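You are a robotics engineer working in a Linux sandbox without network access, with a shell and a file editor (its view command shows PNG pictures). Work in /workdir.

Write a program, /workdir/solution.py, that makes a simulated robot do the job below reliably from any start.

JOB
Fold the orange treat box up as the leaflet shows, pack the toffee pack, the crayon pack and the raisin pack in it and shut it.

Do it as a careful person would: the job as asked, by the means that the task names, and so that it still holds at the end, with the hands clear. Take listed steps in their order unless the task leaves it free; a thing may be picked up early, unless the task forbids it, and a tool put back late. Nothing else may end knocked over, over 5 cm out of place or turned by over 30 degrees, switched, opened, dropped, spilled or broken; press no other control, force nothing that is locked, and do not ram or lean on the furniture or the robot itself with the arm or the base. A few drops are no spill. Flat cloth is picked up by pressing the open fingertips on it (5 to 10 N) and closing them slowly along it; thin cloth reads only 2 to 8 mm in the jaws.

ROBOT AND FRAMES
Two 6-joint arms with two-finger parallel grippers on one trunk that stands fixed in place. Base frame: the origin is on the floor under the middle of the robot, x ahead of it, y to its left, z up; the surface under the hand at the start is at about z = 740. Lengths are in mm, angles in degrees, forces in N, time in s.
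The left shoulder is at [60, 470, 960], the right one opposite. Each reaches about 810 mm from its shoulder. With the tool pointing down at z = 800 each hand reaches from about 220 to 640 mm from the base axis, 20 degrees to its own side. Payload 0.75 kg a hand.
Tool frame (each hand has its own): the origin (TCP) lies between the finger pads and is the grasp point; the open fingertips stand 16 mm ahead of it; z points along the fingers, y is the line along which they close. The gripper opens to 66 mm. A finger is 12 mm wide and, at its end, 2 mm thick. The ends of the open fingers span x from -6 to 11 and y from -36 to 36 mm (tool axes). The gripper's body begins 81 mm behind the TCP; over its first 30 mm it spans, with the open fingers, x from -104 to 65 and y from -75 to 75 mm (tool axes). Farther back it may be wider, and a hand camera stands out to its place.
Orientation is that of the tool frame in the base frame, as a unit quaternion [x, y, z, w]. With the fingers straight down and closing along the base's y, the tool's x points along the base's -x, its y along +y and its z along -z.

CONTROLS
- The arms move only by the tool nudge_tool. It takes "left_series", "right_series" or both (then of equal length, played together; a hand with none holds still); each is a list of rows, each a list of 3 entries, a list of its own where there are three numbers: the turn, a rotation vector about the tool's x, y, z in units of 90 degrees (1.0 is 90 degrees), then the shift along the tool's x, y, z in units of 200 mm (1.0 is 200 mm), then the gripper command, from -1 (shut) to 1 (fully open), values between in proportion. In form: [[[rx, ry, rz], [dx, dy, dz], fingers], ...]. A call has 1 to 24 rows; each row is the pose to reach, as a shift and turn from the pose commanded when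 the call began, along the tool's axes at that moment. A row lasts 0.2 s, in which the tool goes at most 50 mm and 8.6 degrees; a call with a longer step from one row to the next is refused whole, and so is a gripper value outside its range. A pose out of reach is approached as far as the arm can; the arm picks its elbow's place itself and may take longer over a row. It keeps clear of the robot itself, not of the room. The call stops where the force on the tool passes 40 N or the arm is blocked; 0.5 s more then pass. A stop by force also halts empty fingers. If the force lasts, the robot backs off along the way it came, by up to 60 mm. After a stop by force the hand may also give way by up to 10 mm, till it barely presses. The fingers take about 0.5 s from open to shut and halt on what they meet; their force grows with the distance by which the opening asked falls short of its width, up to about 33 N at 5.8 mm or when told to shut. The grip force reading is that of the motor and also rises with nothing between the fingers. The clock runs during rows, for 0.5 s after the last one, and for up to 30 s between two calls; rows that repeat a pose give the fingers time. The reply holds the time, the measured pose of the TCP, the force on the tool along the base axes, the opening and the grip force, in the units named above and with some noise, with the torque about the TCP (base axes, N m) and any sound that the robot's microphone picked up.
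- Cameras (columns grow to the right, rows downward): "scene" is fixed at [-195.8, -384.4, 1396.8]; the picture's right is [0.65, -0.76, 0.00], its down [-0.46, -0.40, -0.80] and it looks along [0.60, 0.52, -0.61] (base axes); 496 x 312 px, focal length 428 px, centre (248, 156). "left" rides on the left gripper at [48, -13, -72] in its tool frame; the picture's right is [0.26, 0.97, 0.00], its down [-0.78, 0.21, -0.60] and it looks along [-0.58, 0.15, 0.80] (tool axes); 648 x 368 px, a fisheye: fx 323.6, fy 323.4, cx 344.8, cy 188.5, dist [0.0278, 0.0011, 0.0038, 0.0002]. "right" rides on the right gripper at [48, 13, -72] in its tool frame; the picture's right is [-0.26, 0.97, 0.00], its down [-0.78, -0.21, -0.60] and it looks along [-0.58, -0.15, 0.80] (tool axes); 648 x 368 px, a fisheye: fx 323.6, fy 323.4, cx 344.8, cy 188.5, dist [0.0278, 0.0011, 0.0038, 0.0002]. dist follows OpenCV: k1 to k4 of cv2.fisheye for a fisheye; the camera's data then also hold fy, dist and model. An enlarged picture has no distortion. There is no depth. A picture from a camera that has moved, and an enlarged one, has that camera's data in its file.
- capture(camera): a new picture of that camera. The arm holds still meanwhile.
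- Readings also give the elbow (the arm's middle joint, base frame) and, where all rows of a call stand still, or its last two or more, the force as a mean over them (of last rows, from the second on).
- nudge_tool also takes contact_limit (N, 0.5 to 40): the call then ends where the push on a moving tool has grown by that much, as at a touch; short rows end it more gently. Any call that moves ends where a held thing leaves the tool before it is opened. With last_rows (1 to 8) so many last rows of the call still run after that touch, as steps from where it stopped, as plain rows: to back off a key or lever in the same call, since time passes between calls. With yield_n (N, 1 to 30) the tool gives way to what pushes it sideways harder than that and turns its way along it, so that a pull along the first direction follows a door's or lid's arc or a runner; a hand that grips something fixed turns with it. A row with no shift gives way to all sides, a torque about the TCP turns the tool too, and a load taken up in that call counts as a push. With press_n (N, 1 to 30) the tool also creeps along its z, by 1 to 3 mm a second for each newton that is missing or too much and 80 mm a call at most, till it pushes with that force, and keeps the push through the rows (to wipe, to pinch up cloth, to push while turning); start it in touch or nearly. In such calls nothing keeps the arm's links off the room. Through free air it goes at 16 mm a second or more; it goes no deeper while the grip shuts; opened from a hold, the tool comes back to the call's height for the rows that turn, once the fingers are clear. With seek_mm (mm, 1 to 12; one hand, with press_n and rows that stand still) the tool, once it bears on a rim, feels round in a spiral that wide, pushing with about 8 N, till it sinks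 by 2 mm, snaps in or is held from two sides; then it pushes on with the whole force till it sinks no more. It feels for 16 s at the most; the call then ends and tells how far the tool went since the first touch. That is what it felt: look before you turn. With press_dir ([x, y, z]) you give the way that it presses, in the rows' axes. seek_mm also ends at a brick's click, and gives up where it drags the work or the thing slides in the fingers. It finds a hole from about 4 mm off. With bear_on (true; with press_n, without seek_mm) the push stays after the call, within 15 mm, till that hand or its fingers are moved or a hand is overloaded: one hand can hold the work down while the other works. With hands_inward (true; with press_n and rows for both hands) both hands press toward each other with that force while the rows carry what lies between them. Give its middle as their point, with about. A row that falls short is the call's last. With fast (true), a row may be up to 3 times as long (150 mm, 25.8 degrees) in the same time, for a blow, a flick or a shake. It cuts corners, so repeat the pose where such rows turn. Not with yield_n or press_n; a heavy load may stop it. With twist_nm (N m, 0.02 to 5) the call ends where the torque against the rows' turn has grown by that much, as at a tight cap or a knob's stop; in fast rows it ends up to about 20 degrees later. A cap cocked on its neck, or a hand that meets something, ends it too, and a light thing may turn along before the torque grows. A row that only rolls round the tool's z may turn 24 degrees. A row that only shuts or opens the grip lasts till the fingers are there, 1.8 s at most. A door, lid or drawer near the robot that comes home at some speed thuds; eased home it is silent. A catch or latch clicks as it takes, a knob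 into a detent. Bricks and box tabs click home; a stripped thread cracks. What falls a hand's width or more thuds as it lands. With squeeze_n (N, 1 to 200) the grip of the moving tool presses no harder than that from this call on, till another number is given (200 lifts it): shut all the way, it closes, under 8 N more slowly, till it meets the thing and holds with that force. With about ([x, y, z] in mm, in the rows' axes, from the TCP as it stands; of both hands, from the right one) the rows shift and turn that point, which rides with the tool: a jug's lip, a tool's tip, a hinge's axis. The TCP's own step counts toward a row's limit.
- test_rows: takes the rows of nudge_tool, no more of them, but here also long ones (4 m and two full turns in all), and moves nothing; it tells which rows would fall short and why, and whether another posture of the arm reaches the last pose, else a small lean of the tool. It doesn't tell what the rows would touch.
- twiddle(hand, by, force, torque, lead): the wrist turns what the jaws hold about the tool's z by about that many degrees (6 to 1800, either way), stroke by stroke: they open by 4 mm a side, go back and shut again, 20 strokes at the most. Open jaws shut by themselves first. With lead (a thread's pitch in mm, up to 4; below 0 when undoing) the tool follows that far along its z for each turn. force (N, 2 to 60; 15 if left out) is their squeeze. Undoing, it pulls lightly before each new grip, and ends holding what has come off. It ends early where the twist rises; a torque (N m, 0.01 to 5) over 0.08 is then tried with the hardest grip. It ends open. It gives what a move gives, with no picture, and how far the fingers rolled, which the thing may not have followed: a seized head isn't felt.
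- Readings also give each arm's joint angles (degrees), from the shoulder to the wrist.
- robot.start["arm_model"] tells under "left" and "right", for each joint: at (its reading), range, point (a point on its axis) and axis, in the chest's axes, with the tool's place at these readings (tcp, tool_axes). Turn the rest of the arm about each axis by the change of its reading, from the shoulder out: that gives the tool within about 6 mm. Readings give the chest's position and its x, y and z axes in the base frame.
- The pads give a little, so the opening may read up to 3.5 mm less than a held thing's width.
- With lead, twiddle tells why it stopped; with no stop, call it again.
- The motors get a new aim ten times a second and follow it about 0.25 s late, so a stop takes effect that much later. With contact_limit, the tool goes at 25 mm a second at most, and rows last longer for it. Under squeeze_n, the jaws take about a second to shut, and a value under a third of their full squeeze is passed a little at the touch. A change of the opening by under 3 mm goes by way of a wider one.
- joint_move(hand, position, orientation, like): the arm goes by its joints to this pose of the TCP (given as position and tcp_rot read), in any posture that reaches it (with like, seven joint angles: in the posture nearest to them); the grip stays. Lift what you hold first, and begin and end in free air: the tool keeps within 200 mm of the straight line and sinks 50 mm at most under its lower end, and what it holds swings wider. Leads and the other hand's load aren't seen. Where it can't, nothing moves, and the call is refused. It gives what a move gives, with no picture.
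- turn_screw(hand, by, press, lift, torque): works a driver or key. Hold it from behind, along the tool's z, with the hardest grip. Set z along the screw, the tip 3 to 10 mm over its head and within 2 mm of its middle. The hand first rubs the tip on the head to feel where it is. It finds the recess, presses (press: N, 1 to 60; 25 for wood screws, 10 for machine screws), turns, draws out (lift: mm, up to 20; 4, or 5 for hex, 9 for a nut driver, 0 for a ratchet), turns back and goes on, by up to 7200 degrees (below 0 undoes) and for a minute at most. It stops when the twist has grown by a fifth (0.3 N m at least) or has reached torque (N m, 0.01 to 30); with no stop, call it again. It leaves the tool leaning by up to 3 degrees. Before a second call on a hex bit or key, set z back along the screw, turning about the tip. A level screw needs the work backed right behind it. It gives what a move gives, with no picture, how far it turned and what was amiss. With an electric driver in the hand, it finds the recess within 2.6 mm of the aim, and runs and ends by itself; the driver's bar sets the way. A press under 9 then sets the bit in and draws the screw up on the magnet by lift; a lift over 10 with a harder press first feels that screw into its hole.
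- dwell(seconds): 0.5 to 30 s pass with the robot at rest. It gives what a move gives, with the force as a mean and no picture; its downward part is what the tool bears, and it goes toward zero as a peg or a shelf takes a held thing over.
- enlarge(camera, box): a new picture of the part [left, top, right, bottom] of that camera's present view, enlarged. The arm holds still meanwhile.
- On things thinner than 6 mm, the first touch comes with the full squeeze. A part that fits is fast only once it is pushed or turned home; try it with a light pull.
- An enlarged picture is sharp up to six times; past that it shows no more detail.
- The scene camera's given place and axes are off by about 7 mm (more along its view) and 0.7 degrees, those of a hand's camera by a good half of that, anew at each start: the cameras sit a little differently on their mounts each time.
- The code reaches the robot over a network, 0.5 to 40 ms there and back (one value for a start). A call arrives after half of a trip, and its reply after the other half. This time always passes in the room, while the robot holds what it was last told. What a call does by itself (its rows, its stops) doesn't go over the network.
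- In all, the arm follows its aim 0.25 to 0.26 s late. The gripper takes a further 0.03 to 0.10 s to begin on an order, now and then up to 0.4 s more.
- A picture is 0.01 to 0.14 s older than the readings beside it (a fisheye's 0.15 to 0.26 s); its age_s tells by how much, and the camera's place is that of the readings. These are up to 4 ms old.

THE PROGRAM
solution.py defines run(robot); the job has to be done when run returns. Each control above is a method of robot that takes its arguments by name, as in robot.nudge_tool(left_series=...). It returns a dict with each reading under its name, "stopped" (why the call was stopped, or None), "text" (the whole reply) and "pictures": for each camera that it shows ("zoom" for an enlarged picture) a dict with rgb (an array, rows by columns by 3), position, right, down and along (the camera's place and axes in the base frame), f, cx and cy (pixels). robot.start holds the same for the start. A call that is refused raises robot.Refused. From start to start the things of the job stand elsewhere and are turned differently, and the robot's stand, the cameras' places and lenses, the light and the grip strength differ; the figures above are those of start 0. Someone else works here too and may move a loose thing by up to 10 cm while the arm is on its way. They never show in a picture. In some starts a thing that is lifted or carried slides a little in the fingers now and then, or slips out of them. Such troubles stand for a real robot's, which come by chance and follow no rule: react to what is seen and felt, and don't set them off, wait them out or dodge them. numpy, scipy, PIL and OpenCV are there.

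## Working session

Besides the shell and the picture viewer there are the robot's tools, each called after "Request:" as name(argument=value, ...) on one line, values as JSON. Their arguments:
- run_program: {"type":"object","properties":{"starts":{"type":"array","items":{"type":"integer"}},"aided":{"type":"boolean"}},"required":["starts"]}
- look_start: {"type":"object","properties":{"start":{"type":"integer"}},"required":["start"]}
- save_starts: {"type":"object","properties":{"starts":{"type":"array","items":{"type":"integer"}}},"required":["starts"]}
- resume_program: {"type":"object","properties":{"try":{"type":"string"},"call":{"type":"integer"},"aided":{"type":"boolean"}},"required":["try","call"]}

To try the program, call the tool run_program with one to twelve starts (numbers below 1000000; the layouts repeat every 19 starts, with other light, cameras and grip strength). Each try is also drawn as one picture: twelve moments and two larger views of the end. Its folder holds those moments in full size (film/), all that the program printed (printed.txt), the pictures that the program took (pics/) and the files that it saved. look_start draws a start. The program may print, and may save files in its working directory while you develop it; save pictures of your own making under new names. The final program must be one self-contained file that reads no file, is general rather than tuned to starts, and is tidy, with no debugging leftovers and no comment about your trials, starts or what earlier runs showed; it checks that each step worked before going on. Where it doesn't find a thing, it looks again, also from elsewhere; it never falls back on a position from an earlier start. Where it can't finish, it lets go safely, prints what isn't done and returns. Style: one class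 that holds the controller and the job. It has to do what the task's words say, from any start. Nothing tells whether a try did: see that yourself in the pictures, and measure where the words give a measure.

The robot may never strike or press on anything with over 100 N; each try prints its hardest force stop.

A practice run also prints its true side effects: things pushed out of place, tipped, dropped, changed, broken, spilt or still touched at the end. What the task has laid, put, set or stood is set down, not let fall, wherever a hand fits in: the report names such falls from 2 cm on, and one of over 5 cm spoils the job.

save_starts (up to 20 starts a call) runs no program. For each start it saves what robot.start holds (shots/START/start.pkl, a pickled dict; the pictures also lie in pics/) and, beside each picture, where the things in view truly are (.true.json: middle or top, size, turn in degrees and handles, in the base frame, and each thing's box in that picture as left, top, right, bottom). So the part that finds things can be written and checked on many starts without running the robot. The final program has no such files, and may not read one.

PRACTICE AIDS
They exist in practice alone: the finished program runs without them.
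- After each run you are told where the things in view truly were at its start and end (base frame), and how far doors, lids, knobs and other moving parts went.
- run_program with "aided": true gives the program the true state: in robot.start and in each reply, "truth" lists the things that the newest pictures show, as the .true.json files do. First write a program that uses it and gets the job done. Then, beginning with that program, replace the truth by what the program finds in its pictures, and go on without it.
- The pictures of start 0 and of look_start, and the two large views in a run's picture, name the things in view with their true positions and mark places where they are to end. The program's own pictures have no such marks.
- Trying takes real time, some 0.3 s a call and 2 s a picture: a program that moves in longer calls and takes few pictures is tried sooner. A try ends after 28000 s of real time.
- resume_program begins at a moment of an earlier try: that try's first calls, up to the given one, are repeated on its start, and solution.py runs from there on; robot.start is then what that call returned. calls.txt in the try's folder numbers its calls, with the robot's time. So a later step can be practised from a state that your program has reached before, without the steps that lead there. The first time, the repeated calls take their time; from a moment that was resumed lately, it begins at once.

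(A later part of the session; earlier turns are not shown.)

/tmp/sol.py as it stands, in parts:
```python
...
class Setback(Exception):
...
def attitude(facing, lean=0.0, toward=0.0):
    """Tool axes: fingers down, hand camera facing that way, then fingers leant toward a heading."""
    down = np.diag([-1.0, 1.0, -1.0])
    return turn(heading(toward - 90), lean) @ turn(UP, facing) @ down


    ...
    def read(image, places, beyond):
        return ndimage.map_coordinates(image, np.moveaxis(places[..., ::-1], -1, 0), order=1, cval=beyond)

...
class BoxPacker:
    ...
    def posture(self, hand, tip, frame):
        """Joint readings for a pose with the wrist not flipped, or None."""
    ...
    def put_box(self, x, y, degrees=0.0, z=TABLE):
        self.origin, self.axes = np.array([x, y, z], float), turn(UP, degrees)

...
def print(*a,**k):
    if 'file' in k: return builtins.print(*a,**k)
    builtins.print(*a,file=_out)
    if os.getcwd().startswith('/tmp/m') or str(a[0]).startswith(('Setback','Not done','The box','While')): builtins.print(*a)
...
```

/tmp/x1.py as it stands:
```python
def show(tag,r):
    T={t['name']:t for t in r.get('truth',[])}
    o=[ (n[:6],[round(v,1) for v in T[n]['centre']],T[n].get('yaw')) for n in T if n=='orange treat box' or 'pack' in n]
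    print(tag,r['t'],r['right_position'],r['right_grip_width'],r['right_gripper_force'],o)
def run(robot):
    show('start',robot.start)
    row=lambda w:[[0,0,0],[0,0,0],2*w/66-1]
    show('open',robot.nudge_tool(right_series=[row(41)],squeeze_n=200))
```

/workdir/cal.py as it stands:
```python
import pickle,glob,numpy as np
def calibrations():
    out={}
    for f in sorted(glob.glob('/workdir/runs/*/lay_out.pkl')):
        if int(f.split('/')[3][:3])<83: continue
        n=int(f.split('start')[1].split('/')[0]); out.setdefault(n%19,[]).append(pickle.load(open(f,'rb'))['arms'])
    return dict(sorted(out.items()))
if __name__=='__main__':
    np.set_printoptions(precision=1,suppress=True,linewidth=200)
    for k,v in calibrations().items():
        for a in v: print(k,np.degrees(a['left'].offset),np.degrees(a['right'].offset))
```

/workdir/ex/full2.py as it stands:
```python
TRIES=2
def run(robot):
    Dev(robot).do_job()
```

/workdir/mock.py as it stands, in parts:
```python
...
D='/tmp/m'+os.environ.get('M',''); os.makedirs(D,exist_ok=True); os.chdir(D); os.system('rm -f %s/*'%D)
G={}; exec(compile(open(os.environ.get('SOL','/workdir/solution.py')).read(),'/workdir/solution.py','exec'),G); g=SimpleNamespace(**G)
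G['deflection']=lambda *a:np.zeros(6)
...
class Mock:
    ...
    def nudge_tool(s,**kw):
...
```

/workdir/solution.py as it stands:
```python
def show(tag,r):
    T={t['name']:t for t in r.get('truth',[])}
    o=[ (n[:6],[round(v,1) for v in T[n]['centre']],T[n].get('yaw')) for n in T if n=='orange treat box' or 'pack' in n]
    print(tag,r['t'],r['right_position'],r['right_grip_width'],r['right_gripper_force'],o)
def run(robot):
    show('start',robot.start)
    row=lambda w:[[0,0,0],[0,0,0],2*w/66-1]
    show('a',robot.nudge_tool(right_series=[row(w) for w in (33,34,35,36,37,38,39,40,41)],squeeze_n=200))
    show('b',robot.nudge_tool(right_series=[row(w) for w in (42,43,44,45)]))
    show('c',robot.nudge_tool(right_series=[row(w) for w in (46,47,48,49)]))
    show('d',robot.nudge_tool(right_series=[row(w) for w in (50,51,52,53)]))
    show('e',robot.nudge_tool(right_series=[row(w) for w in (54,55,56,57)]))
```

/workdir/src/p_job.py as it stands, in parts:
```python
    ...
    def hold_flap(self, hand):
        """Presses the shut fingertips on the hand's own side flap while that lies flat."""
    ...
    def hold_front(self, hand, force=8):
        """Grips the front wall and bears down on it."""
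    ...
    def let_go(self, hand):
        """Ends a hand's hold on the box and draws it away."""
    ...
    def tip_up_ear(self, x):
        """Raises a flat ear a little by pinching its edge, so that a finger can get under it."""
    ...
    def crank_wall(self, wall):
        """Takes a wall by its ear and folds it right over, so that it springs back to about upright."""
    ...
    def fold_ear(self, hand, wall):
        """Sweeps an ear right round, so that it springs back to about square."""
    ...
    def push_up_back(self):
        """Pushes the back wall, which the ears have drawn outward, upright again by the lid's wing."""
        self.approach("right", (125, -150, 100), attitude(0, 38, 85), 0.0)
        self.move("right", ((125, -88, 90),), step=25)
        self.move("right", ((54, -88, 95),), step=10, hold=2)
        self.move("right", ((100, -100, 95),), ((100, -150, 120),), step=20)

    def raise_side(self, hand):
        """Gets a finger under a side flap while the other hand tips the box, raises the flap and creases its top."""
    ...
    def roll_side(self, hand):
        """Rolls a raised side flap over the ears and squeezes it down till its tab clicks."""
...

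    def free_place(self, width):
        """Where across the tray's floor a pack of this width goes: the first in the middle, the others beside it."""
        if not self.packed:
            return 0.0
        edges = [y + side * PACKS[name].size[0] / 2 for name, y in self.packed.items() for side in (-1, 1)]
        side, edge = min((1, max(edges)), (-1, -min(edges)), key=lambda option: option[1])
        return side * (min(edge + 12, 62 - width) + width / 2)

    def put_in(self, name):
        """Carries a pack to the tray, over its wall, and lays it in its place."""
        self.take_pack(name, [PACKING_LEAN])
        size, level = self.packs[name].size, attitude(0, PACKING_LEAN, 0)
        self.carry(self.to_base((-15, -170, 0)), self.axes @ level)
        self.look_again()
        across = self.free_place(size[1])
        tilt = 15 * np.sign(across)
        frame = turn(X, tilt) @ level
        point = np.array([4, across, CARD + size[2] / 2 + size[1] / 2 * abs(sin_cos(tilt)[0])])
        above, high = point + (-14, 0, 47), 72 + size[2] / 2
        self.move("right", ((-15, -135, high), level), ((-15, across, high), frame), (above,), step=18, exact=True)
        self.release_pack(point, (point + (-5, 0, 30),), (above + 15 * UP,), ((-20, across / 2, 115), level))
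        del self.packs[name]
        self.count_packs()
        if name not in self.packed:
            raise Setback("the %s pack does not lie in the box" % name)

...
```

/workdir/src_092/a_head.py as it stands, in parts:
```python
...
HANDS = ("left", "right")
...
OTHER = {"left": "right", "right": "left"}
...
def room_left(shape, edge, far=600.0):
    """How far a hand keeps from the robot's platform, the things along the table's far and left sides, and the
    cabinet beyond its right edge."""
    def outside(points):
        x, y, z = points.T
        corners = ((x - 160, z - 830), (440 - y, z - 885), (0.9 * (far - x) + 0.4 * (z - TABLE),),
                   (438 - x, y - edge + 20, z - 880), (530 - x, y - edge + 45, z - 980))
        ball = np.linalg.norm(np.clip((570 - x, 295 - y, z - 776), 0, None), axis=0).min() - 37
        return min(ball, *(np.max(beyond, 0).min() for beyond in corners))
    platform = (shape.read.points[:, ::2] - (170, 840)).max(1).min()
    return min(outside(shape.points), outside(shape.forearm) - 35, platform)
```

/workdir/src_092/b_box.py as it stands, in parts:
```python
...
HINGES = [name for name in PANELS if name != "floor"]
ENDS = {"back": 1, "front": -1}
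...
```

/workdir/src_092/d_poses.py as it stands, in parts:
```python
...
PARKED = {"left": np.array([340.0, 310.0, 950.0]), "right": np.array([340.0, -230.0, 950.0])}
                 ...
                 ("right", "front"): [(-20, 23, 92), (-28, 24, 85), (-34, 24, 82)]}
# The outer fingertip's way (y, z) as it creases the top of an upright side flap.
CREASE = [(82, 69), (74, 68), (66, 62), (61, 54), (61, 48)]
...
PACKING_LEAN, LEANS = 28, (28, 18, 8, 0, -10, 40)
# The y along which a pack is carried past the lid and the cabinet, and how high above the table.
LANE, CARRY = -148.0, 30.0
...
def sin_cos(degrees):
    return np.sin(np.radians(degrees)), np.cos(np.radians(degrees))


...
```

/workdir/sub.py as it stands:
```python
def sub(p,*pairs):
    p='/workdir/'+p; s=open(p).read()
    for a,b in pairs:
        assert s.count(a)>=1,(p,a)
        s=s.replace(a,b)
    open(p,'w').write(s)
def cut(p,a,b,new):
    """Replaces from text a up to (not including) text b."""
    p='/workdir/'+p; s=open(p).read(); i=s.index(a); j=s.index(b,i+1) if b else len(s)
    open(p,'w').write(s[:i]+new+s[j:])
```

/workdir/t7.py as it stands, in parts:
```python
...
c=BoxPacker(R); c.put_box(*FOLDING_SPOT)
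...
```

Request:
resume_program(try="092_start119", call=343, aided=true)

```text
start 119: the program ran to its end; ended at 666 s after 5 calls; force stops 0; side effects: treat box left inner is still touched; box crayons does not stay where it was left; picture: runs/097_start119/film.png
truly, at the start (base frame, mm): orange treat box middle [399.0, 89.0, 741.0], turned -88.0 degrees; toffee pack middle [337.0, -168.0, 749.0], turned -99.0 degrees; orange treat box inside top [403.0, 89.0, 743.0], turned -88.0 degrees; crayon pack middle [540.0, -110.0, 748.0], turned -93.0 degrees; raisin pack middle [519.0, -186.0, 749.0], turned -90.0 degrees; orange treat box front wall middle [323.0, 86.0, 741.0], turned to 0.0 degrees (shut 90.0, open 0.0); orange treat box left front ear middle [321.0, 188.0, 741.0], turned to -0.0 degrees (shut 90.0, open 0.0); mug middle [647.0, -380.0, 927.0], turned -160.0 degrees; orange treat box left outer wall middle [395.0, 197.0, 741.0], turned to -0.0 degrees (shut 90.0, open 0.0); orange treat box left wall top middle [394.0, 224.0, 741.0], turned to -0.0 degrees (shut 90.0, open 0.0); orange treat box left inner wall middle [393.0, 251.0, 741.0], turned to 0.0 degrees (shut 90.0, open 0.0); orange treat box right front ear middle [328.0, -16.0, 741.0], turned to -0.0 degrees (shut 90.0, open 0.0); orange treat box right inner wall middle [405.0, -74.0, 741.0], turned to 0.0 degrees (shut 90.0, open 0.0); orange treat box back wall middle [475.0, 91.0, 741.0], turned to -0.0 degrees (shut 90.0, open 0.0); orange treat box left back ear middle [470.0, 193.0, 741.0], turned to 0.0 degrees (shut 90.0, open 0.0); orange treat box right outer wall middle [403.0, -19.0, 741.0], turned to -0.0 degrees (shut 90.0, open 0.0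)
truly, at the end (base frame, mm): orange treat box middle [358.0, 65.0, 741.0], turned -90.0 degrees; toffee pack middle [361.0, 103.0, 752.0], turned -93.0 degrees; orange treat box inside top [362.0, 65.0, 743.0], turned -90.0 degrees; crayon pack middle [362.0, 46.0, 751.0], turned -85.0 degrees; raisin pack middle [519.0, -186.0, 749.0], turned -90.0 degrees; orange treat box left inner wall middle [357.0, 142.0, 767.0], turned to 90.7 degrees (shut 90.0, open 0.0); orange treat box left outer wall middle [357.0, 149.0, 766.0], turned to 89.4 degrees (shut 90.0, open 0.0); orange treat box left wall top middle [357.0, 145.0, 791.0], turned to 88.5 degrees (shut 90.0, open 0.0); orange treat box left front ear middle [326.0, 145.0, 766.0], turned to 89.4 degrees (shut 90.0, open 0.0); orange treat box back wall middle [411.0, 65.0, 766.0], turned to 85.9 degrees (shut 90.0, open 0.0); orange treat box front wall middle [304.0, 65.0, 766.0], turned to 86.0 degrees (shut 90.0, open 0.0); orange treat box lid middle [416.0, 65.0, 840.0], turned to 0.4 degrees (shut 90.0, open 0.0); orange treat box left lid wing middle [415.0, 155.0, 841.0], turned to 0.1 degrees (shut 90.0, open 0.0); orange treat box right inner wall middle [358.0, -11.0, 767.0], turned to 94.1 degrees (shut 90.0, open 0.0); orange treat box right wall top middle [358.0, -15.0, 791.0], turned to 85.1 degrees (shut 90.0, open 0.0); orange treat box right outer wall middle [358.0, -18.0, 766.0], turned to 89.4 degrees (shut 90.0, open 0.0)
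truly, parts that move: orange treat box front wall turns from 90 (shut) to 0 (open) degrees: 0 at the start, 0 to 86 on the way, 86 at the end; orange treat box left front ear turns from 90 (shut) to 0 (open) degrees: -0 at the start, -0 to 89.4 on the way, 89.4 at the end; orange treat box left outer wall turns from 90 (shut) to 0 (open) degrees: -0 at the start, -0 to 89.4 on the way, 89.4 at the end; orange treat box left wall top turns from 90 (shut) to 0 (open) degrees: -0 at the start, -0 to 88.5 on the way, 88.5 at the end; orange treat box left inner wall turns from 90 (shut) to 0 (open) degrees: 0 at the start, 0 to 90.7 on the way, 90.7 at the end; orange treat box right front ear turns from 90 (shut) to 0 (open) degrees: -0 at the start, -0 to -0 on the way, -0 at the end; orange treat box right inner wall turns from 90 (shut) to 0 (open) degrees: 0 at the start, 0 to 94.1 on the way, 94.1 at the end; orange treat box back wall turns from 90 (shut) to 0 (open) degrees: -0 at the start, -0 to 85.9 on the way, 85.9 at the end
start 656.7 [359.9, 96.6, 768.8] 35.4 12.8 [('orange', [358.0, 58.0, 741.0], -89.0), ('toffee', [361.0, 103.0, 756.0], -89.0), ('crayon', [360.0, 56.0, 751.0], -88.0), ('raisin', [519.0, -186.0, 749.0], -90.0)]
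a 659.4 [361.8, 98.2, 769.6] 41.4 0.1 [('orange', [358.0, 65.0, 741.0], -89.0), ('toffee', [361.0, 105.0, 752.0], -93.0), ('crayon', [361.0, 50.0, 751.0], -87.0), ('raisin', [519.0, -186.0, 749.0], -90.0)]
b 661.2 [361.4, 97.9, 768.7] 45.4 0.1 [('orange', [358.0, 65.0, 741.0], -89.0), ('toffee', [361.0, 105.0, 752.0], -93.0), ('crayon', [361.0, 50.0, 751.0], -87.0), ('raisin', [519.0, -186.0, 749.0], -90.0)]
c 662.5 [361.4, 98.1, 768.3] 48.3 0.0 [('orange', [358.0, 65.0, 741.0], -89.0), ('toffee', [361.0, 105.0, 752.0], -93.0), ('crayon', [361.0, 50.0, 751.0], -87.0), ('raisin', [519.0, -186.0, 749.0], -90.0)]
d 664.3 [361.6, 97.8, 767.8] 53.0 0.1 [('orange', [358.0, 65.0, 741.0], -90.0), ('toffee', [361.0, 104.0, 752.0], -93.0), ('crayon', [361.0, 47.0, 751.0], -86.0), ('raisin', [519.0, -186.0, 749.0], -90.0)]
e 665.6 [361.8, 97.5, 767.8] 57.0 0.1 [('orange', [358.0, 65.0, 741.0], -90.0), ('toffee', [361.0, 103.0, 752.0], -93.0), ('crayon', [362.0, 46.0, 751.0], -85.0), ('raisin', [519.0, -186.0, 749.0], -90.0)]
```

```bash
cd /workdir && python3 - <<'EOF'
s=open('/tmp/x1.py').read()
s=s[:s.index("    show('open'")]+"""    show('a',robot.nudge_tool(right_series=[row(0)]*3,squeeze_n=3))
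    show('b',robot.nudge_tool(right_series=[row(41)]*2))
    for k in range(3):
        show('shut',robot.nudge_tool(right_series=[row(0)]*4,squeeze_n=15))
        show('open',robot.nudge_tool(right_series=[row(41)]*2,squeeze_n=200))
"""
open('solution.py','w').write(s)
EOF
```

```text
(no output)
```

Request:
resume_program(try="092_start119", call=343, aided=true)

```text
start 119: the program ran to its end; ended at 667 s after 8 calls; force stops 0; side effects: none; picture: runs/098_start119/film.png
truly, at the start (base frame, mm): orange treat box middle [399.0, 89.0, 741.0], turned -88.0 degrees; toffee pack middle [337.0, -168.0, 749.0], turned -99.0 degrees; orange treat box inside top [403.0, 89.0, 743.0], turned -88.0 degrees; crayon pack middle [540.0, -110.0, 748.0], turned -93.0 degrees; raisin pack middle [519.0, -186.0, 749.0], turned -90.0 degrees; orange treat box front wall middle [323.0, 86.0, 741.0], turned to 0.0 degrees (shut 90.0, open 0.0); orange treat box left front ear middle [321.0, 188.0, 741.0], turned to -0.0 degrees (shut 90.0, open 0.0); mug middle [647.0, -380.0, 927.0], turned -160.0 degrees; orange treat box left outer wall middle [395.0, 197.0, 741.0], turned to -0.0 degrees (shut 90.0, open 0.0); orange treat box left wall top middle [394.0, 224.0, 741.0], turned to -0.0 degrees (shut 90.0, open 0.0); orange treat box left inner wall middle [393.0, 251.0, 741.0], turned to 0.0 degrees (shut 90.0, open 0.0); orange treat box right front ear middle [328.0, -16.0, 741.0], turned to -0.0 degrees (shut 90.0, open 0.0); orange treat box right inner wall middle [405.0, -74.0, 741.0], turned to 0.0 degrees (shut 90.0, open 0.0); orange treat box back wall middle [475.0, 91.0, 741.0], turned to -0.0 degrees (shut 90.0, open 0.0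); orange treat box left back ear middle [470.0, 193.0, 741.0], turned to 0.0 degrees (shut 90.0, open 0.0); orange treat box right outer wall middle [403.0, -19.0, 741.0], turned to -0.0 degrees (shut 90.0, open 0.0)
truly, at the end (base frame, mm): orange treat box middle [358.0, 63.0, 741.0], turned -89.0 degrees; toffee pack middle [364.0, 104.0, 752.0], turned -88.0 degrees; orange treat box inside top [362.0, 63.0, 743.0], turned -89.0 degrees; crayon pack middle [361.0, 48.0, 751.0], turned -87.0 degrees; raisin pack middle [519.0, -186.0, 749.0], turned -90.0 degrees; orange treat box left inner wall middle [356.0, 139.0, 767.0], turned to 90.7 degrees (shut 90.0, open 0.0); orange treat box left outer wall middle [356.0, 147.0, 766.0], turned to 89.4 degrees (shut 90.0, open 0.0); orange treat box left wall top middle [356.0, 143.0, 791.0], turned to 88.5 degrees (shut 90.0, open 0.0); orange treat box left front ear middle [325.0, 143.0, 766.0], turned to 89.4 degrees (shut 90.0, open 0.0); orange treat box back wall middle [411.0, 64.0, 766.0], turned to 85.9 degrees (shut 90.0, open 0.0); orange treat box front wall middle [305.0, 62.0, 766.0], turned to 86.0 degrees (shut 90.0, open 0.0); orange treat box lid middle [416.0, 64.0, 840.0], turned to 0.4 degrees (shut 90.0, open 0.0); orange treat box left lid wing middle [414.0, 154.0, 841.0], turned to 0.1 degrees (shut 90.0, open 0.0); orange treat box right inner wall middle [359.0, -13.0, 767.0], turned to 94.1 degrees (shut 90.0, open 0.0); orange treat box right wall top middle [359.0, -17.0, 791.0], turned to 85.1 degrees (shut 90.0, open 0.0); orange treat box right back ear middle [390.0, -17.0, 766.0], turned to 89.4 degrees (shut 90.0, open 0.0)
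truly, parts that move: orange treat box front wall turns from 90 (shut) to 0 (open) degrees: 0 at the start, 0 to 86 on the way, 86 at the end; orange treat box left front ear turns from 90 (shut) to 0 (open) degrees: -0 at the start, -0 to 89.4 on the way, 89.4 at the end; orange treat box left outer wall turns from 90 (shut) to 0 (open) degrees: -0 at the start, -0 to 89.4 on the way, 89.4 at the end; orange treat box left wall top turns from 90 (shut) to 0 (open) degrees: -0 at the start, -0 to 88.5 on the way, 88.5 at the end; orange treat box left inner wall turns from 90 (shut) to 0 (open) degrees: 0 at the start, 0 to 90.7 on the way, 90.7 at the end; orange treat box right front ear turns from 90 (shut) to 0 (open) degrees: -0 at the start, -0 to -0 on the way, -0 at the end; orange treat box right inner wall turns from 90 (shut) to 0 (open) degrees: 0 at the start, 0 to 94.1 on the way, 94.1 at the end; orange treat box back wall turns from 90 (shut) to 0 (open) degrees: -0 at the start, -0 to 85.9 on the way, 85.9 at the end
start 656.7 [359.9, 96.6, 768.8] 35.4 12.8 [('orange', [358.0, 58.0, 741.0], -89.0), ('toffee', [361.0, 103.0, 756.0], -89.0), ('crayon', [360.0, 56.0, 751.0], -88.0), ('raisin', [519.0, -186.0, 749.0], -90.0)]
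a 657.8 [360.4, 98.0, 769.2] 35.7 4.3 [('orange', [358.0, 58.0, 741.0], -89.0), ('toffee', [361.0, 104.0, 757.0], -89.0), ('crayon', [360.0, 56.0, 751.0], -88.0), ('raisin', [519.0, -186.0, 749.0], -90.0)]
b 658.9 [361.0, 98.1, 769.4] 40.6 0.1 [('orange', [358.0, 62.0, 741.0], -89.0), ('toffee', [362.0, 104.0, 752.0], -88.0), ('crayon', [360.0, 52.0, 751.0], -91.0), ('raisin', [519.0, -186.0, 749.0], -90.0)]
shut 660.4 [361.5, 98.3, 769.6] 37.0 12.5 [('orange', [358.0, 62.0, 741.0], -89.0), ('toffee', [363.0, 106.0, 752.0], -88.0), ('crayon', [360.0, 52.0, 751.0], -91.0), ('raisin', [519.0, -186.0, 749.0], -90.0)]
open 661.3 [361.2, 98.3, 768.5] 41.0 0.1 [('orange', [358.0, 63.0, 741.0], -89.0), ('toffee', [363.0, 105.0, 752.0], -88.0), ('crayon', [361.0, 48.0, 751.0], -87.0), ('raisin', [519.0, -186.0, 749.0], -90.0)]
shut 663.0 [361.7, 97.4, 768.5] 37.3 13.0 [('orange', [358.0, 63.0, 741.0], -89.0), ('toffee', [364.0, 104.0, 752.0], -88.0), ('crayon', [361.0, 48.0, 751.0], -87.0), ('raisin', [519.0, -186.0, 749.0], -90.0)]
open 664.1 [361.8, 97.3, 768.3] 41.3 0.0 [('orange', [358.0, 63.0, 741.0], -89.0), ('toffee', [364.0, 104.0, 752.0], -88.0), ('crayon', [361.0, 48.0, 751.0], -87.0), ('raisin', [519.0, -186.0, 749.0], -90.0)]
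shut 665.6 [362.2, 97.1, 768.2] 37.4 12.5 [('orange', [358.0, 63.0, 741.0], -89.0), ('toffee', [364.0, 104.0, 752.0], -88.0), ('crayon', [361.0, 48.0, 751.0], -87.0), ('raisin', [519.0, -186.0, 749.0], -90.0)]
open 666.7 [362.5, 98.1, 768.2] 41.4 0.2 [('orange', [358.0, 63.0, 741.0], -89.0), ('toffee', [364.0, 104.0, 752.0], -88.0), ('crayon', [361.0, 48.0, 751.0], -87.0), ('raisin', [519.0, -186.0, 749.0], -90.0)]
```

```bash
cd /workdir && python3 - <<'EOF'
from sub import *
cut('src/p_job.py','    def free_place(self, width):','    def put_in(self, name):','''    def free_place(self, width):
        """Where across the tray's floor a pack of this width goes: along a side wall, the last one in between."""
        edges = [y + side * PACKS[name].size[0] / 2 for name, y in self.packed.items() for side in (-1, 1)]
        edges = sorted(edges + [-PACKED_WIDTH / 2, PACKED_WIDTH / 2])
        low, high = max(zip(edges[::2], edges[1::2]), key=lambda gap: gap[1] - gap[0])
        if high == PACKED_WIDTH / 2:
            return high - width / 2
        return low + width / 2 if low == -PACKED_WIDTH / 2 else (low + high) / 2

''')
sub('src/p_job.py',
('''        tilt = 15 * np.sign(across)
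''','''        tilt = np.interp(across, (-35, -20, 20, 35), (-15, 0, 0, 15))
'''),
('''        point = np.array([4, across, CARD + size[2] / 2 + size[1] / 2 * abs(sin_cos(tilt)[0])])
''','''        point = np.array([4, across, CARD + size[2] / 2 + 4.5])
'''))
sub('src/d_poses.py',('''# The y along which a pack''','''# How much of the tray's width the packs may take, so that the lid's wings pass beside them.
PACKED_WIDTH = 117.0
# The y along which a pack'''))
EOF
sed -n '/def free_place/,/def look_again/p' src/p_job.py; grep -v -E '^  (pack|edge)' runs/092_start132/out.txt | sed -n '/MARK fold_ears/,/MARK fill/p' | cut -c1-170; grep -v -E '^  (pack|edge)' runs/092_start127/out.txt | sed -n '/MARK shut/,$p' | cut -c1-170
```

```text
    def free_place(self, width):
        """Where across the tray's floor a pack of this width goes: along a side wall, the last one in between."""
        edges = [y + side * PACKS[name].size[0] / 2 for name, y in self.packed.items() for side in (-1, 1)]
        edges = sorted(edges + [-PACKED_WIDTH / 2, PACKED_WIDTH / 2])
        low, high = max(zip(edges[::2], edges[1::2]), key=lambda gap: gap[1] - gap[0])
        if high == PACKED_WIDTH / 2:
            return high - width / 2
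        return low + width / 2 if low == -PACKED_WIDTH / 2 else (low + high) / 2

    def put_in(self, name):
        """Carries a pack to the tray, over its wall, and lays it in its place."""
        self.take_pack(name, [PACKING_LEAN])
        size, level = self.packs[name].size, attitude(0, PACKING_LEAN, 0)
        self.carry(self.to_base((-15, -170, 0)), self.axes @ level)
        self.look_again()
        across = self.free_place(size[1])
        tilt = np.interp(across, (-35, -20, 20, 35), (-15, 0, 0, 15))
        frame = turn(X, tilt) @ level
        point = np.array([4, across, CARD + size[2] / 2 + 4.5])
        above, high = point + (-14, 0, 47), 72 + size[2] / 2
        self.move("right", ((-15, -135, high), level), ((-15, across, high), frame), (above,), step=18, exact=True)
        self.release_pack(point, (point + (-5, 0, 30),), (above + 15 * UP,), ((-20, across / 2, 115), level))
        del self.packs[name]
        self.count_packs()
        if name not in self.packed:
            raise Setback("the %s pack does not lie in the box" % name)

    def look_again(self):
MARK fold_ears call 137 t 276.2 wall 616 {'nud': 481, 'cap': 71, 'dwe': 59} 08:37:39
  look 162 g157 0.85 at[368.3 112.1 -3.4] z0 err[3.3 1.1 0.6] B=76~1(75) lbe=82~2 lfe=82~2
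   ! 173 stopped in row 2 (left hand): the force on the tool passed its limit at 43 N (the readings are from after the stop); the commanded pose is now the measured one
Setback while folding in the ears: a move was cut short: stopped in row 2 (left hand): the force on the tool passed its limit at 43 N (the readings are from after the sto
  look 178 g210 0.99 at[368. 110.2 -3.8] z-0 err[2. 0.2 0.2] rbe=-10~2 rfe=-13~2
  look 189 g178 0.97 at[365.6 115.1 -4.7] z0 err[2.6 3.1 0.3]
  look 210 g191 0.96 at[363. 116.5 -5.6] z-0 err[3. 1.5 0.4] B=76~1(75) rbe=77~23 rfe=78~24
MARK fold_sides call 210 t 436.2 wall 905 {'nud': 758, 'cap': 79, 'dwe': 59} 08:42:28
  look 226 g182 0.96 at[358.3 119.5 -8.9] z-0 err[3.3 2.5 0.1] F=84~1(84) B=84~1(83)
  look 238 g196 0.96 at[360.5 127.2 -6.4] z-0 err[2.5 2.2 0.6] ro=47~1 rt=23~5 ri=23~5(2)
   ! 252 heard: click
  look 271 g137 0.98 at[355.8 123.4 -4.5] z0 err[3.8 0.4 0.5] F=86~1(88) B=88~1(86)
  look 283 g123 0.97 at[356.8 125.4 -6.3] z-0 err[2.8 0.4 0.7] lo=47~1 lt=38~14 li=13~16
Setback while folding the side walls: the left hand cannot reach [377. 312. 792.].
  look 291 g138 0.97 at[356.2 127.1 -5.8] z-0 err[2.2 1.1 0.2] lt=40~14(48) li=11~16(1)
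  look 302 g128 0.94 at[351. 121.4 -4.3] z0 err[2. 0.4 0.7] F=88~1(87) B=86~1(86)
   ! 312 heard: click
  look 325 g141 1.00 at[362.5 59. 1. ] z0 err[3.5 1. -0. ] F=87~1(87) B=86~1
MARK fill call 325 t 658.0 wall 1373 {'nud': 1208, 'cap': 94, 'dwe': 59} 08:50:16
MARK shut call 474 t 904.4 wall 1988 {'nud': 1761, 'cap': 141, 'dwe': 70} 08:59:50
  look 483 g142 0.90 at[388.7 66. 1.4] z-0 err[0.7 1. 0.4] L=55~1(55)
   ! 504 stopped in row 2 (right hand): the held thing left the tool; the commanded pose is now the measured one
   ! 520 stopped in row 3 (right hand): the held thing left the tool; the commanded pose is now the measured one
  look 529 g180 0.93 at[388.1 71.5 2.7] z-0 err[1.1 0.5 0.7] L=77~1(76) T=83~1(96)
Setback while shutting the lid: the lid has sprung open.
  look 532 g183 0.93 at[387.9 71.3 2.5] z0 err[0.9 0.3 0.5] T=82~1(96)
  look 539 g168 0.92 at[391.2 72.1 2.9] z-0 err[1.2 0.1 0.9] L=72~1(70) T=88~1(96)
  look 581 g143 0.96 at[390.8 73.8 4.1] z-0 err[0.8 -0.2 0.1] L=89~2(91)
The box is folded, packed and shut.
```

```bash
cd /workdir && W=140 ./ev 092_start132 173 10 3; W=140 ./ev 092_start132 288 6 2; head -5 runs/092_start132/out.txt | cut -c1-200;  for s in runs/092_*; do W=100 ./lg $(basename $s) 'hold_flap' | tail -4 | sed -E 's/ [a-zA-Z]+=-?[0-9]*//g' | grep ' L' | tr '\n' '|' | cut -c1-230; echo; done
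```

```text
163 let_go R[1 -121 61] e[0 0 -3] F[2 3 -3] w0 box[-3 -2 2] -1 rbe=-8 rfe=-12 B=75 F=77
164 travel R[-11 -339 211] e[-3 3 1] F[3 2 0] w65 box[-3 -2 2] -1 B=75 F=77
167 travel L[2 112 67] e[2 0 -3] F[1 0 1] w0 box[-3 -2 2] -1 B=75 F=77
168 hold_flap L[3 110 8] e[3 -1 -2] F[-3 1 3] w0 box[-3 -2 2] -1 B=75 F=77
172 hold_flap L[4 110 3] e[4 -1 0] F[-6 1 8] w0 box[-2 -3 1] -1 B=75 F=77
174 let_go L[0 131 113] e[-3 1 3] F[-1 -1 -3] w0 box[-2 -2 2] -1 F=77 B=75
176 travel L[-44 197 213] e[-4 1 3] F[0 0 -3] w66 box[-2 -2 2] -1 F=77
282 travel L[14 131 194] e[0 1 4] F[0 0 -1] w66 box[-2 1 2] -2 F=87 ri=95 rt=84 ro=89 B=86
284 travel L[0 187 110] e[0 0 2] F[3 -2 -1] w46 box[-3 -1 2] -1 F=87 ri=95 rt=84 ro=89 lt=48 B=86
285 travel L[-36 182 214] e[0 0 3] F[0 0 -2] w66 box[-3 -1 2] -1 F=87 ri=95 rt=84 ro=89 B=86
287 loosen R[-52 -18 34] e[0 2 1] F[-1 1 0] w25 box[-3 0 1] 0 F=87 ri=95 rt=84 ro=89 B=86
288 let_go R[-76 -117 103] e[-1 1 -1] F[3 4 -2] w25 box[-3 0 1] 0 rt=84 ro=89 ri=95 F=87
289 travel R[20 -351 207] e[-2 3 -2] F[-1 -1 -3] w65 box[-3 0 1] 0 lt=48 lo=48 F=87 B=86
290 travel L[15 132 189] e[0 2 0] F[-2 2 0] w66 box[-3 0 1] 0 lt=48 lo=48 B=86 F=87
MARK calibrate call 0 t 0.0 wall 0 {} 08:27:24
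  cal [409.9 113.1  25.9] miss [2.8 0.8 1.4 1.4 1.2 2.5 1.3 0.6 1.8 1.8 1.2 0.5 2.9 4. ] good [251, 127, 296, 315, 191, 141, 244, 155, 218, 229, 241, 136, 237, 235]
    left [-1.9 -0.2  0.1  3.3  0.4 -0.8 -1.4 -1.6  2.5  0.1  0.1 -0.2] fingers [-1.7 -1.7  2.9] 274
    right [-0.2 -0.4  0.1  1.1 -1.   0.9  4.4  0.5 -6.4 -0.1 -0.3 -0.2] fingers [ 3.3  1.  -5.6] 273
MARK lay_out call 34 t 69.5 wall 163 {'nud': 110, 'cap': 51} 08:30:07
209 travel L[1 111 70] e[1 -0 0] F[0 0 2] w0 box[5 5 2] 0|210 hold_flap L[2 110 12] e[2 -2 1] F[-3 2 2] w0 box[5 5 2] 0|214 hold_flap L[3 110 5] e[3 -1 1] F[-3 2 2] w0 box[5 5 2] 0|

175 travel L[-4 114 67] e[-4 2 -2] F[0 0 1] w0 box[-6 2 2] 0|176 hold_flap L[-1 113 10] e[-1 1 -0] F[-3 1 2] w0 box[-6 2 2] 0|178 hold_flap L[0 111 5] e[0 -0 1] F[-4 1 7] w0 box[-5 1 2] 0|

170 travel L[1 114 70] e[1 2 0] F[1 1 1] w0 box[-1 -1 2] -0|171 hold_flap L[0 113 12] e[0 1 1] F[-1 1 2] w0 box[-1 -1 2] -0|175 hold_flap L[0 111 5] e[0 -0 1] F[-3 2 3] w0 box[-1 -1 2] -0|

194 travel L[3 110 72] e[3 -2 2] F[1 0 1] w0 box[-2 3 2] 0|195 hold_flap L[5 109 15] e[5 -2 4] F[-2 1 2] w0 box[-2 3 2] 0|199 hold_flap L[5 109 6] e[5 -2 2] F[-3 1 1] w0 box[-2 3 2] 0|

206 travel L[-0 112 68] e[-0 0 -1] F[1 -1 2] w0 box[-5 -1 2] -0|207 hold_flap L[-2 113 10] e[-2 1 -0] F[-2 0 2] w0 box[-5 -1 2] -0|211 hold_flap L[0 111 4] e[0 -0 0] F[-3 1 4] w0 box[-4 -1 2] -0|

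193 travel L[-5 112 65] e[-5 0 -4] F[1 0 2] w0 box[2 -4 2] 0|194 hold_flap L[1 111 9] e[1 -0 -1] F[-3 0 2] w0 box[2 -4 2] 0|198 hold_flap L[-0 111 4] e[-0 -0 0] F[-3 1 4] w0 box[3 -4 2] 0|

196 travel L[-0 112 67] e[-0 0 -2] F[1 0 1] w0 box[-4 -1 2] 0|197 hold_flap L[-1 110 11] e[-1 -2 0] F[-3 2 1] w0 box[-4 -1 2] 0|201 hold_flap L[-0 111 5] e[-0 -0 1] F[-4 2 7] w0 box[-4 -1 2] 0|

194 travel L[2 114 69] e[2 2 -0] F[1 -1 1] w0 box[-2 -2 2] -1|195 hold_flap L[0 112 9] e[0 0 -1] F[-1 1 2] w0 box[-2 -2 2] -1|199 hold_flap L[1 112 5] e[1 0 1] F[-1 1 2] w0 box[-2 -2 2] -1|

178 travel L[-1 111 70] e[-1 -0 0] F[1 0 1] w0 box[2 1 2] 0|179 hold_flap L[0 111 11] e[0 -0 0] F[-2 1 2] w0 box[2 1 2] 0|181 hold_flap L[0 112 4] e[0 0 0] F[-2 2 2] w0 box[2 1 2] 0|

172 travel L[-2 111 69] e[-2 -0 -0] F[1 0 2] w0 box[-2 -3 2] -1|173 hold_flap L[-1 112 10] e[-1 0 -0] F[-2 1 1] w0 box[-2 -3 2] -1|177 hold_flap L[1 110 5] e[1 -2 1] F[-4 4 7] w0 box[-0 -4 1] -1|

174 travel L[-1 113 69] e[-1 1 -0] F[1 0 2] w0 box[0 -0 2] -0|175 hold_flap L[0 110 13 ] e[0 -1 2 ] F[-2 2 1] w0 box[0 -0 2] -0|179 hold_flap L[1 111 4] e[1 -0 0] F[-3 1 3] w0 box[0 -0 2] -0|

172 hold_flap L[4 110 3] e[4 -1 -0] F[-6 1 8] w0 box[-2 -3 1] -1|181 travel L[-2 113 69] e[-2 1 -0] F[1 0 2] w0 box[-2 -0 2] -0|182 hold_flap L[-0 111 12] e[-0 -0 1] F[-3 1 2] w0 box[-2 -0 2] -0|186 hold_flap L[-0 111 4] e[-0 -0 0
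```

```bash
cd /workdir && cat t17.py | head -30; cat ma; sed -n 1,80p mock.py
```

```text
exec(open('t7.py').read().split("def dense")[0])
import cal
C=cal.calibrations(); rg=np.random.default_rng(0); c.edge=-222; c.put_box(*PACKING_SPOT)
tray=placed([box_points(TRAY)],*PACKING_SPOT,0)[0]
c.check_load=lambda:0
def follow(paths,**k): c.path=np.array([q for q,_ in paths['right']])
c.follow=follow
def carry_ok(p,f,goals):
    for pt,fr in goals:
        a=c.arms['right']; a.goal=c.posture('right',p.place+CARRY*UP,f)
        try: c.carry(np.array(pt),fr)
        except Setback: return 'C'
        if np.abs(np.diff(np.r_[a.goal[None],c.path],axis=0)).max()>.5: return 'S'
    return ''
for y in (-200,-175,-150,-130,-90,-40,20):
    o=''
    for x in (235,255,275,300,330,400,460,520,560,590,620):
        s=''
        for yaw in (-75,-35,0,35,75):
            c.arms=C[list(C)[rg.integers(len(C))]][-1]
            p=SimpleNamespace(size=(70,30,17),yaw=yaw,values=np.r_[x,y,yaw],place=np.r_[x,y,748.5])
            if cdist(pack_points(p),tray).min()<8: s+=' '; continue
            f,l=c.grip_frame(p,[],[28],tray)
            if f is not None: s+=carry_ok(p,f,[((345,-115,0),attitude(0,28,0))]) or '.'; continue
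            f,l=c.grip_frame(p,[],LEANS,tray); s+='X' if f is None else carry_ok(p,f,[((x,-176,0),attitude(0,l,0)) for x in (300,400)]).lower() or {28:'.',18:'1',8:'2',0:'3',-10:'4',40:'+'}[l]
        o+=s+'|'
    print('%4d'%y,o)
#!/bin/bash
# mock over many starts, two at a time
cp /workdir/solution.py /tmp/sol.py
printf '%s\n' "$@" | xargs -P2 -I{} bash -c 'M={} SOL=/tmp/sol.py python3 /workdir/mock.py {} > /tmp/mock{}.txt 2>&1'
for n in "$@"; do echo "== $n $(grep -c put_aside: /tmp/m$n/log.txt) $(grep 'mock ok' /tmp/mock$n.txt)"; grep -E '#|Setback|Not done|Error|While' /tmp/mock$n.txt | cut -c1-150; done
import sys; sys.path.insert(0,'/workdir')
import sys,pickle,json,os,copy,numpy as np,cv2
from types import SimpleNamespace
from scipy.spatial.transform import Rotation as Rot
GAP=float(os.environ.get('GAP',8))
D='/tmp/m'+os.environ.get('M',''); os.makedirs(D,exist_ok=True); os.chdir(D); os.system('rm -f %s/*'%D)
G={}; exec(compile(open(os.environ.get('SOL','/workdir/solution.py')).read(),'/workdir/solution.py','exec'),G); g=SimpleNamespace(**G)
G['deflection']=lambda *a:np.zeros(6)
COL={'crayon':(55,100,170),'toffee':(220,190,60),'raisin':(200,50,35)}
class Mock:
    class Refused(Exception): pass
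    def __init__(s,n):
        s.start=pickle.load(open(f'/workdir/shots/{n}/start.pkl','rb')); T={}
        for c in ['scene','left','right']:
            for t in json.load(open(f'/workdir/shots/{n}/pics/000_{c}.true.json'))['things']: T[t['name']]=t
        s.edge=-267 if n%19==5 else -222; s.inbox={}; s.t=0; s.calls=0; s.pics=0; b=T['orange treat box']; s.blank=[*b['centre'][:2],b['yaw']+90]
        s.packs={k:[*T[k+' pack']['centre'][:2],T[k+' pack']['yaw']+90] for k in COL}
        s.arms={h:g.make_arm(s.start,h) for h in g.HANDS}; s.q={h:a.rest.copy() for h,a in s.arms.items()}; s.c=copy.deepcopy(s.q); s.w={h:66 for h in s.q}
        import cal; C=cal.calibrations(); key=n%19 if n<19 else (n*7+3)%19
        if not os.environ.get('ZERO'):
            for h in s.q: s.arms[h].offset=C.get(key,C[5])[-1][h].offset
        s.qlog=[]; s.off={h:np.zeros(6) for h in s.q}; s.flat=True
    def sync(s,dev):
        s.flat=False; s.packs={k:p.values for k,p in dev.packs.items()}
        for h,a in dev.arms.items(): s.q[h]=a.read.copy(); s.c[h]=a.sent.copy(); s.arms[h].offset=a.offset; s.arms[h].mount=a.mount
    def nudge_tool(s,**kw):
        H=[h for h in s.q if kw.get(h+'_series') is not None]; base={h:g.forward(s.arms[h],s.c[h])[:2] for h in H}; d=s.dev
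        n=len(kw[H[0]+'_series']); assert 1<=n<=24; gaps=[]; low=room=bx=999; q5=9; free=d.where.startswith('travel')
        box=d.to_base(g.box_points(d.angles))
        for k in range(n):
            for h in H:
                r,dd,gr=kw[h+'_series'][k]; a=s.arms[h]; p0,r0=base[h]; assert -1<=gr<=1
                s.c[h]=g.inverse(a,p0+r0@np.array(dd)*200,r0@g.rot(np.array(r)*np.pi/2),s.c[h]); s.w[h]=(gr+1)*33
                s.q[h]=np.clip(s.q[h],s.c[h]+g.JOINT_LAG[1],s.c[h]+g.JOINT_LAG[0]); s.qlog.append((h,s.q[h].copy())); q5=min(q5,s.q[h][4])
            S={h:g.arm_shape(s.arms[h],s.q[h],s.w[h]) for h in s.q}
            for h in H:
                low=min(low,(g.block_points(g.HAND_BLOCKS)@S[h].frame.T+S[h].place)[:,2].min()-740); room=min(room,g.room_left(S[h],d.edge))
                if free: bx=min(bx,g.gap_to_hand(S[h],box))
            gaps.append(g.arm_gap(*S.values()))
        o=''
        if min(gaps)<GAP: o+=' GAP %d'%min(gaps)
        if low<-6 or room<7: o+=' ROOM table %.0f room %.0f'%(low,room)
        if bx<8: o+=' BOX %.0f'%bx
        if q5<.12: o+=' q5 %.0f'%np.degrees(q5)
        if o: print('   #',s.calls+1,d.where,o)
        s.t+=n*.2+.5; s.calls+=1
        if free: s.tt=getattr(s,'tt',0)+n*.2+.5
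        return s.reply()
    def reply(s):
        d=s.dev; o=dict(stopped=None,text='t: heard: click' if 'roll_side' in d.where else 't: 0',t=round(s.t,1))
        for h,q in s.q.items():
            p,r=g.forward(s.arms[h],q)[:2]; w=s.w[h]
            pt,rt=g.forward(s.arms[h],q+s.arms[h].offset)[:2]
            if h=='right' and w<1 and 'pack' in d.where+'pack'*bool(d.carried):
                k=d.carried or min(s.packs,key=lambda k:np.linalg.norm(pt[:2]-s.packs[k][:2])); w=g.PACKS[k].size[0]-1
                if d.carried: t=pt+rt@g.TIP; s.packs[k]=[t[0],t[1],np.degrees(np.arctan2(-rt[0,1],rt[1,1]))]
            o[h+'_position']=p; o[h+'_tcp_rot']=Rot.from_matrix(r).as_quat(); o[h+'_joint angles']=np.insert(np.degrees(q),2,0); o[h+'_wrist_force']=[0,0,0]; o[h+'_grip_width']=w; o[h+'_gripper_force']=0
        return o
    def dwell(s,seconds): s.t+=seconds; return s.reply()
    def capture(s,camera):
        s.pics+=1; s.calls+=1; d=s.dev; a=s.arms[camera]; p=dict(s.start['pictures'][camera]); v=g.make_view(p,*g.camera_pose(a,s.q[camera]+a.offset,a.mount))
        im=np.full((368,648,3),(60,40,30),np.uint8)
        def paint(F,c,hull=False):
            L=g.pixel_loops(v,F)
            if hull: L=[cv2.convexHull(l.astype(np.float32))[:,0] for l in L]
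            m=g.covered((368*2,648*2),[l*2+.5 for l in L]); m=cv2.erode(cv2.morphologyEx(m,cv2.MORPH_CLOSE,np.ones((7,7))),np.ones((2,2)))
            m=cv2.resize(m.astype(np.float32),(648,368),interpolation=cv2.INTER_AREA)[...,None]; im[:]=im*(1-m)+m*np.array(c)
        paint([g.sampled(np.array([[x,y,740.],[x+100,y,740],[x+100,y+100,740],[x,y+100,740]]),10) for x in range(215,800,100) for y in range(s.edge,500,100)],(190,195,200))
        if any('drag_to' in l for l in [open('log.txt').read()]) or d.angles['left back ear']: s.flat=False
        paint(g.placed(g.box_faces(d.angles),*(s.blank if s.flat else d.box_pose())),(215,100,35))
        for k,q in s.packs.items():
            w,l,h=g.PACKS[k].size
            if k!=d.carried and k not in s.inbox and d.angles['right inner']>80 and np.abs(d.to_box([*q[:2],0])[:2]).max()<60: s.inbox[k]=d.to_box([*q[:2],0])[1]
            if k in s.inbox: q=[*d.to_base((4,s.inbox[k],0))[:2],0]
            if k!=d.carried and (k not in s.inbox or d.angles['lid']<20): paint(g.placed(g.block_faces((l,w,h)),*q),COL[k])
        o=g.OTHER[camera]; S=g.arm_shape(s.arms[o],s.q[o],s.w[o])
        F=[g.block_points(b[None])@S.frame.T+S.place for b in S.blocks]+[c+g.block_points(np.array([[[-30.]*3,[30.]*3]])) for c in S.forearm]
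        F=[f for f in F if ((f-v.place)@v.axes[:,2]).min()>10]
        if F: paint(F,(25,22,22),True)
        S=g.arm_shape(a,s.q[camera],66); e=g.FINGER[0]+(g.FINGER[1]-g.FINGER[0])*3.6; F=[]
```

```bash
cd /workdir && ./b ex/full2.py && cat > t19.py <<'EOF'
exec(open('t7.py').read().split("def dense")[0])
import cal, sys, copy
C=cal.calibrations(); rg=np.random.default_rng(0); c.edge=-222
def follow(paths,**k):
    for h,p in paths.items(): a=c.arms[h]; a.goal=p[-1][0]; a.read=a.goal.copy(); a.sent=a.goal.copy(); a.width=p[-1][1]
    c.clicks+=1
c.follow=follow; c.send=lambda t:0; c.wait=lambda s:0; c.clear_way=lambda h,g,w,m:[g]
def trial(f,x,y,yaw,ang):
    c.arms=copy.deepcopy(C[list(C)[rg.integers(len(C))]][-1]); c.put_box(x,y,yaw); c.angles=dict.fromkeys(HINGES,0.0); c.angles.update(ang); c.holding={}
    for h in HANDS: c.arms[h].goal=c.posture(h,PARKED[h],attitude(0)); c.arms[h].read=c.arms[h].goal.copy()
    try: f(); return '.'
    except Setback as e: return str(e)[4].upper()
def side(h):
    def f():
        c.hold_front(OTHER[h],15); c.raise_side(h)
        if h=='right': c.push_up_back()
        c.roll_side(h); c.let_go(OTHER[h])
    return f
def ears():
    for h in HANDS:
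        c.hold_flap(OTHER[h])
        for w in ENDS: c.fold_ear(h,w)
def walls():
    for w in ENDS: c.tip_up_ear(70*ENDS[w]); c.crank_wall(w)
W={'back':78,'front':78}
for name,f,ang in (('left side',side('left'),{**W,'right inner':90}),('right side',side('right'),W),('ears',ears,W),('walls',walls,{})):
    print(name,' x=337,350,362,374,387; yaw -9 0 9')
    for y in (85,95,105,112,120,128,136):
        print('%4d'%y,' '.join(''.join(trial(f,x,y,yaw,ang) for yaw in (-9,-4,0,4,9)) for x in (337,350,362,374,387)))
EOF
head -20 t7.py | cut -c1-200; time python3 t19.py
```

```text
import pickle,numpy as np
exec(''.join(open('src/'+f).read() for f in 'a_head.py b_box.py c_see.py d_poses.py m_ctrl.py n_look.py p_job.py'.split()))
class R: start=pickle.load(open('shots/5/start.pkl','rb'))
c=BoxPacker(R); c.put_box(*FOLDING_SPOT)
def dense(angles,names):
    places=folded(angles); out=[]
    for n in names:
        r=RIMS[n][0]
        for s in (1,.8,.6,.3): out.append((r*s+r.mean(0)*(1-s)+(0,0,1.5))@places[n][0].T+places[n][1])
    return c.to_base(np.concatenate(out))
def shape(h,p,f):
    q=c.posture(h,c.to_base(p),f)
    return (None,None) if q is None else (arm_shape(c.arms[h],q,0),q)
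if __name__=='__main__':
  for (h,w),att in EAR_ATTITUDES.items():
    side,end=SIDE[h],ENDS[w]; ear='%s %s ear'%(h,w)
    cands=[att]+{('right','back'):[(-21,28,60),(-21,28,85),(-10,24,94),(0,22,90),(-21,20,90),(-30,20,100)],('right','front'):[(-38,24,70),(-38,24,80)]}.get((h,w),[])
    for a in cands:
      f=attitude(*a)
      for gap in (26,34,42):
left side  x=337,350,362,374,387; yaw -9 0 9
  85 ..... ..... ..... ..... .....
  95 ..... ..... ..... ..... .....
 105 ..... ..... ..... ..... .....
 112 L.... L.... L.... ..... .....
 120 L.... L.... ..... ..... .....
 128 ..... L.... L.... L.... L....
 136 ..... ..... LL... LL... LL...
right side  x=337,350,362,374,387; yaw -9 0 9
  85 ..... ..... ..... ..... .....
  95 ..... ..... ..... ..... ....R
 105 ..... ..... ..... ..... ....R
 112 ..... ..... ..... ....R ....R
 120 ..... ..... ..... ....R ....R
 128 ..... ..... ....R ....R ...RR
 136 ..... ..... ....R ....R ...RR
ears  x=337,350,362,374,387; yaw -9 0 9
  85 ....L ....L ....L ....L ....R
  95 ....L ..... ..... ....L ....R
 105 ....L ....L ..... ....R ....R
 112 ....L ....L ..... ....R ....R
 120 ..... ..... ....R ....R ....R
 128 ..... ..... ....R ....R ...RR
 136 ....L ....R ....R ....R ...RR
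walls  x=337,350,362,374,387; yaw -9 0 9
  85 ..... ..... ..... ..... LLLL.
  95 ..... ..... ..... ..... .....
 105 ..... ..... ..... ..... .....
 112 ..... ..... ..... ..... .....
 120 ..... ..... ..... ..... .....
 128 ..... ..... ..... ..... .....
 136 ..... ..... ..... ..... .....
real	1m4.462s
user	1m4.490s
sys	0m0.072s
```

```bash
cd /workdir && grep -l 'slide:[0-9]*<bring' runs/09[0-2]*/log.txt runs/08[5-9]*/log.txt | while read f; do echo $f $(grep 'slide:[0-9]*<bring' $f | cut -d' ' -f1,2 | tr '\n' ' '); done; for s in runs/092_*; do echo $s $(sed -n '/MARK fold_ears/,/MARK fill/p' $s/out.txt | grep -o 'at\[[^]]*\]' | sed -E 's/\.[0-9]?( |\])/\1/g; s/at//' | tr '\n' ' '); done
```

```text
runs/091_start12/log.txt 494 t925 495 t926
runs/091_start19/log.txt 540 t1004 541 t1005
runs/091_start4/log.txt 199 t379 200 t380
runs/091_start7/log.txt 358 t694 359 t695
runs/092_start129/log.txt 313 t629 314 t629
runs/089_start18/log.txt 317 t622 318 t623
runs/089_start9/log.txt 292 t558 293 t559
runs/092_start114 [359 101 -2] [355 105 -4 ] [355 106 -4] [353 109 -6] [355 113 -3] [351 107 -4] [352 107 -3 ] [361 48 1]
runs/092_start115 [361 106 -2 ] [359 111 -3] [359 112 -2] [354 112 -5] [352 116 -4] [351 114 -3 ] [351 112 -3] [361 58 2]
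runs/092_start119 [364 99 1] [361 103 -0] [361 103 -0] [362 106 -0] [364 106 -1 ] [363 95 -0] [363 96 -0] [360 56 1]
runs/092_start120 [364 107 -2] [363 108 -3] [363 109 -3] [362 115 -5] [367 119 -3] [366 112 -2] [368 114 -4] [359 57 2]
runs/092_start123 [363 112 -0] [361 112 -2 ] [361 113 -1] [361 116 -2] [362 117 -2] [358 113 -4] [360 113 -2] [355 54 2]
runs/092_start124 [361 110 -0] [359 110 -1] [359 111 -1 ] [357 112 -1] [358 113 -1] [353 107 1] [355 109 0] [357 59 2]
runs/092_start125 [354 101 -0 ] [353 102 -1] [351 103 -1] [351 110 -2] [355 114 -1 ] [351 106 2] [355 112 5] [346 106 0] [353 108 1 ] [361 55 2]
runs/092_start127 [358 101 -0] [352 106 -3] [352 107 -3] [355 111 -3] [356 111 -2] [356 106 -0] [356 105 -1] [359 61 1]
runs/092_start128 [352 102 -1] [349 106 -2] [350 106 -2] [350 108 -3] [350 111 -3] [351 107 -2] [350 105 -3] [360 60 2 ]
runs/092_start129 [354 106 1 ] [354 105 0] [353 106 0] [349 113 -1] [350 112 -0 ] [351 107 0] [350 109 1] [372 72 2]
runs/092_start131 [357 108 -0] [355 110 -2] [355 112 -2 ] [354 119 -3] [356 122 -2] [352 118 -1] [352 115 -0] [362 60 -0]
runs/092_start132 [368 112 -3] [368 110 -3] [365 115 -4] [363 116 -5] [358 119 -8] [360 127 -6] [355 123 -4] [356 125 -6] [356 127 -5] [351 121 -4] [362 59 1 ]
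```

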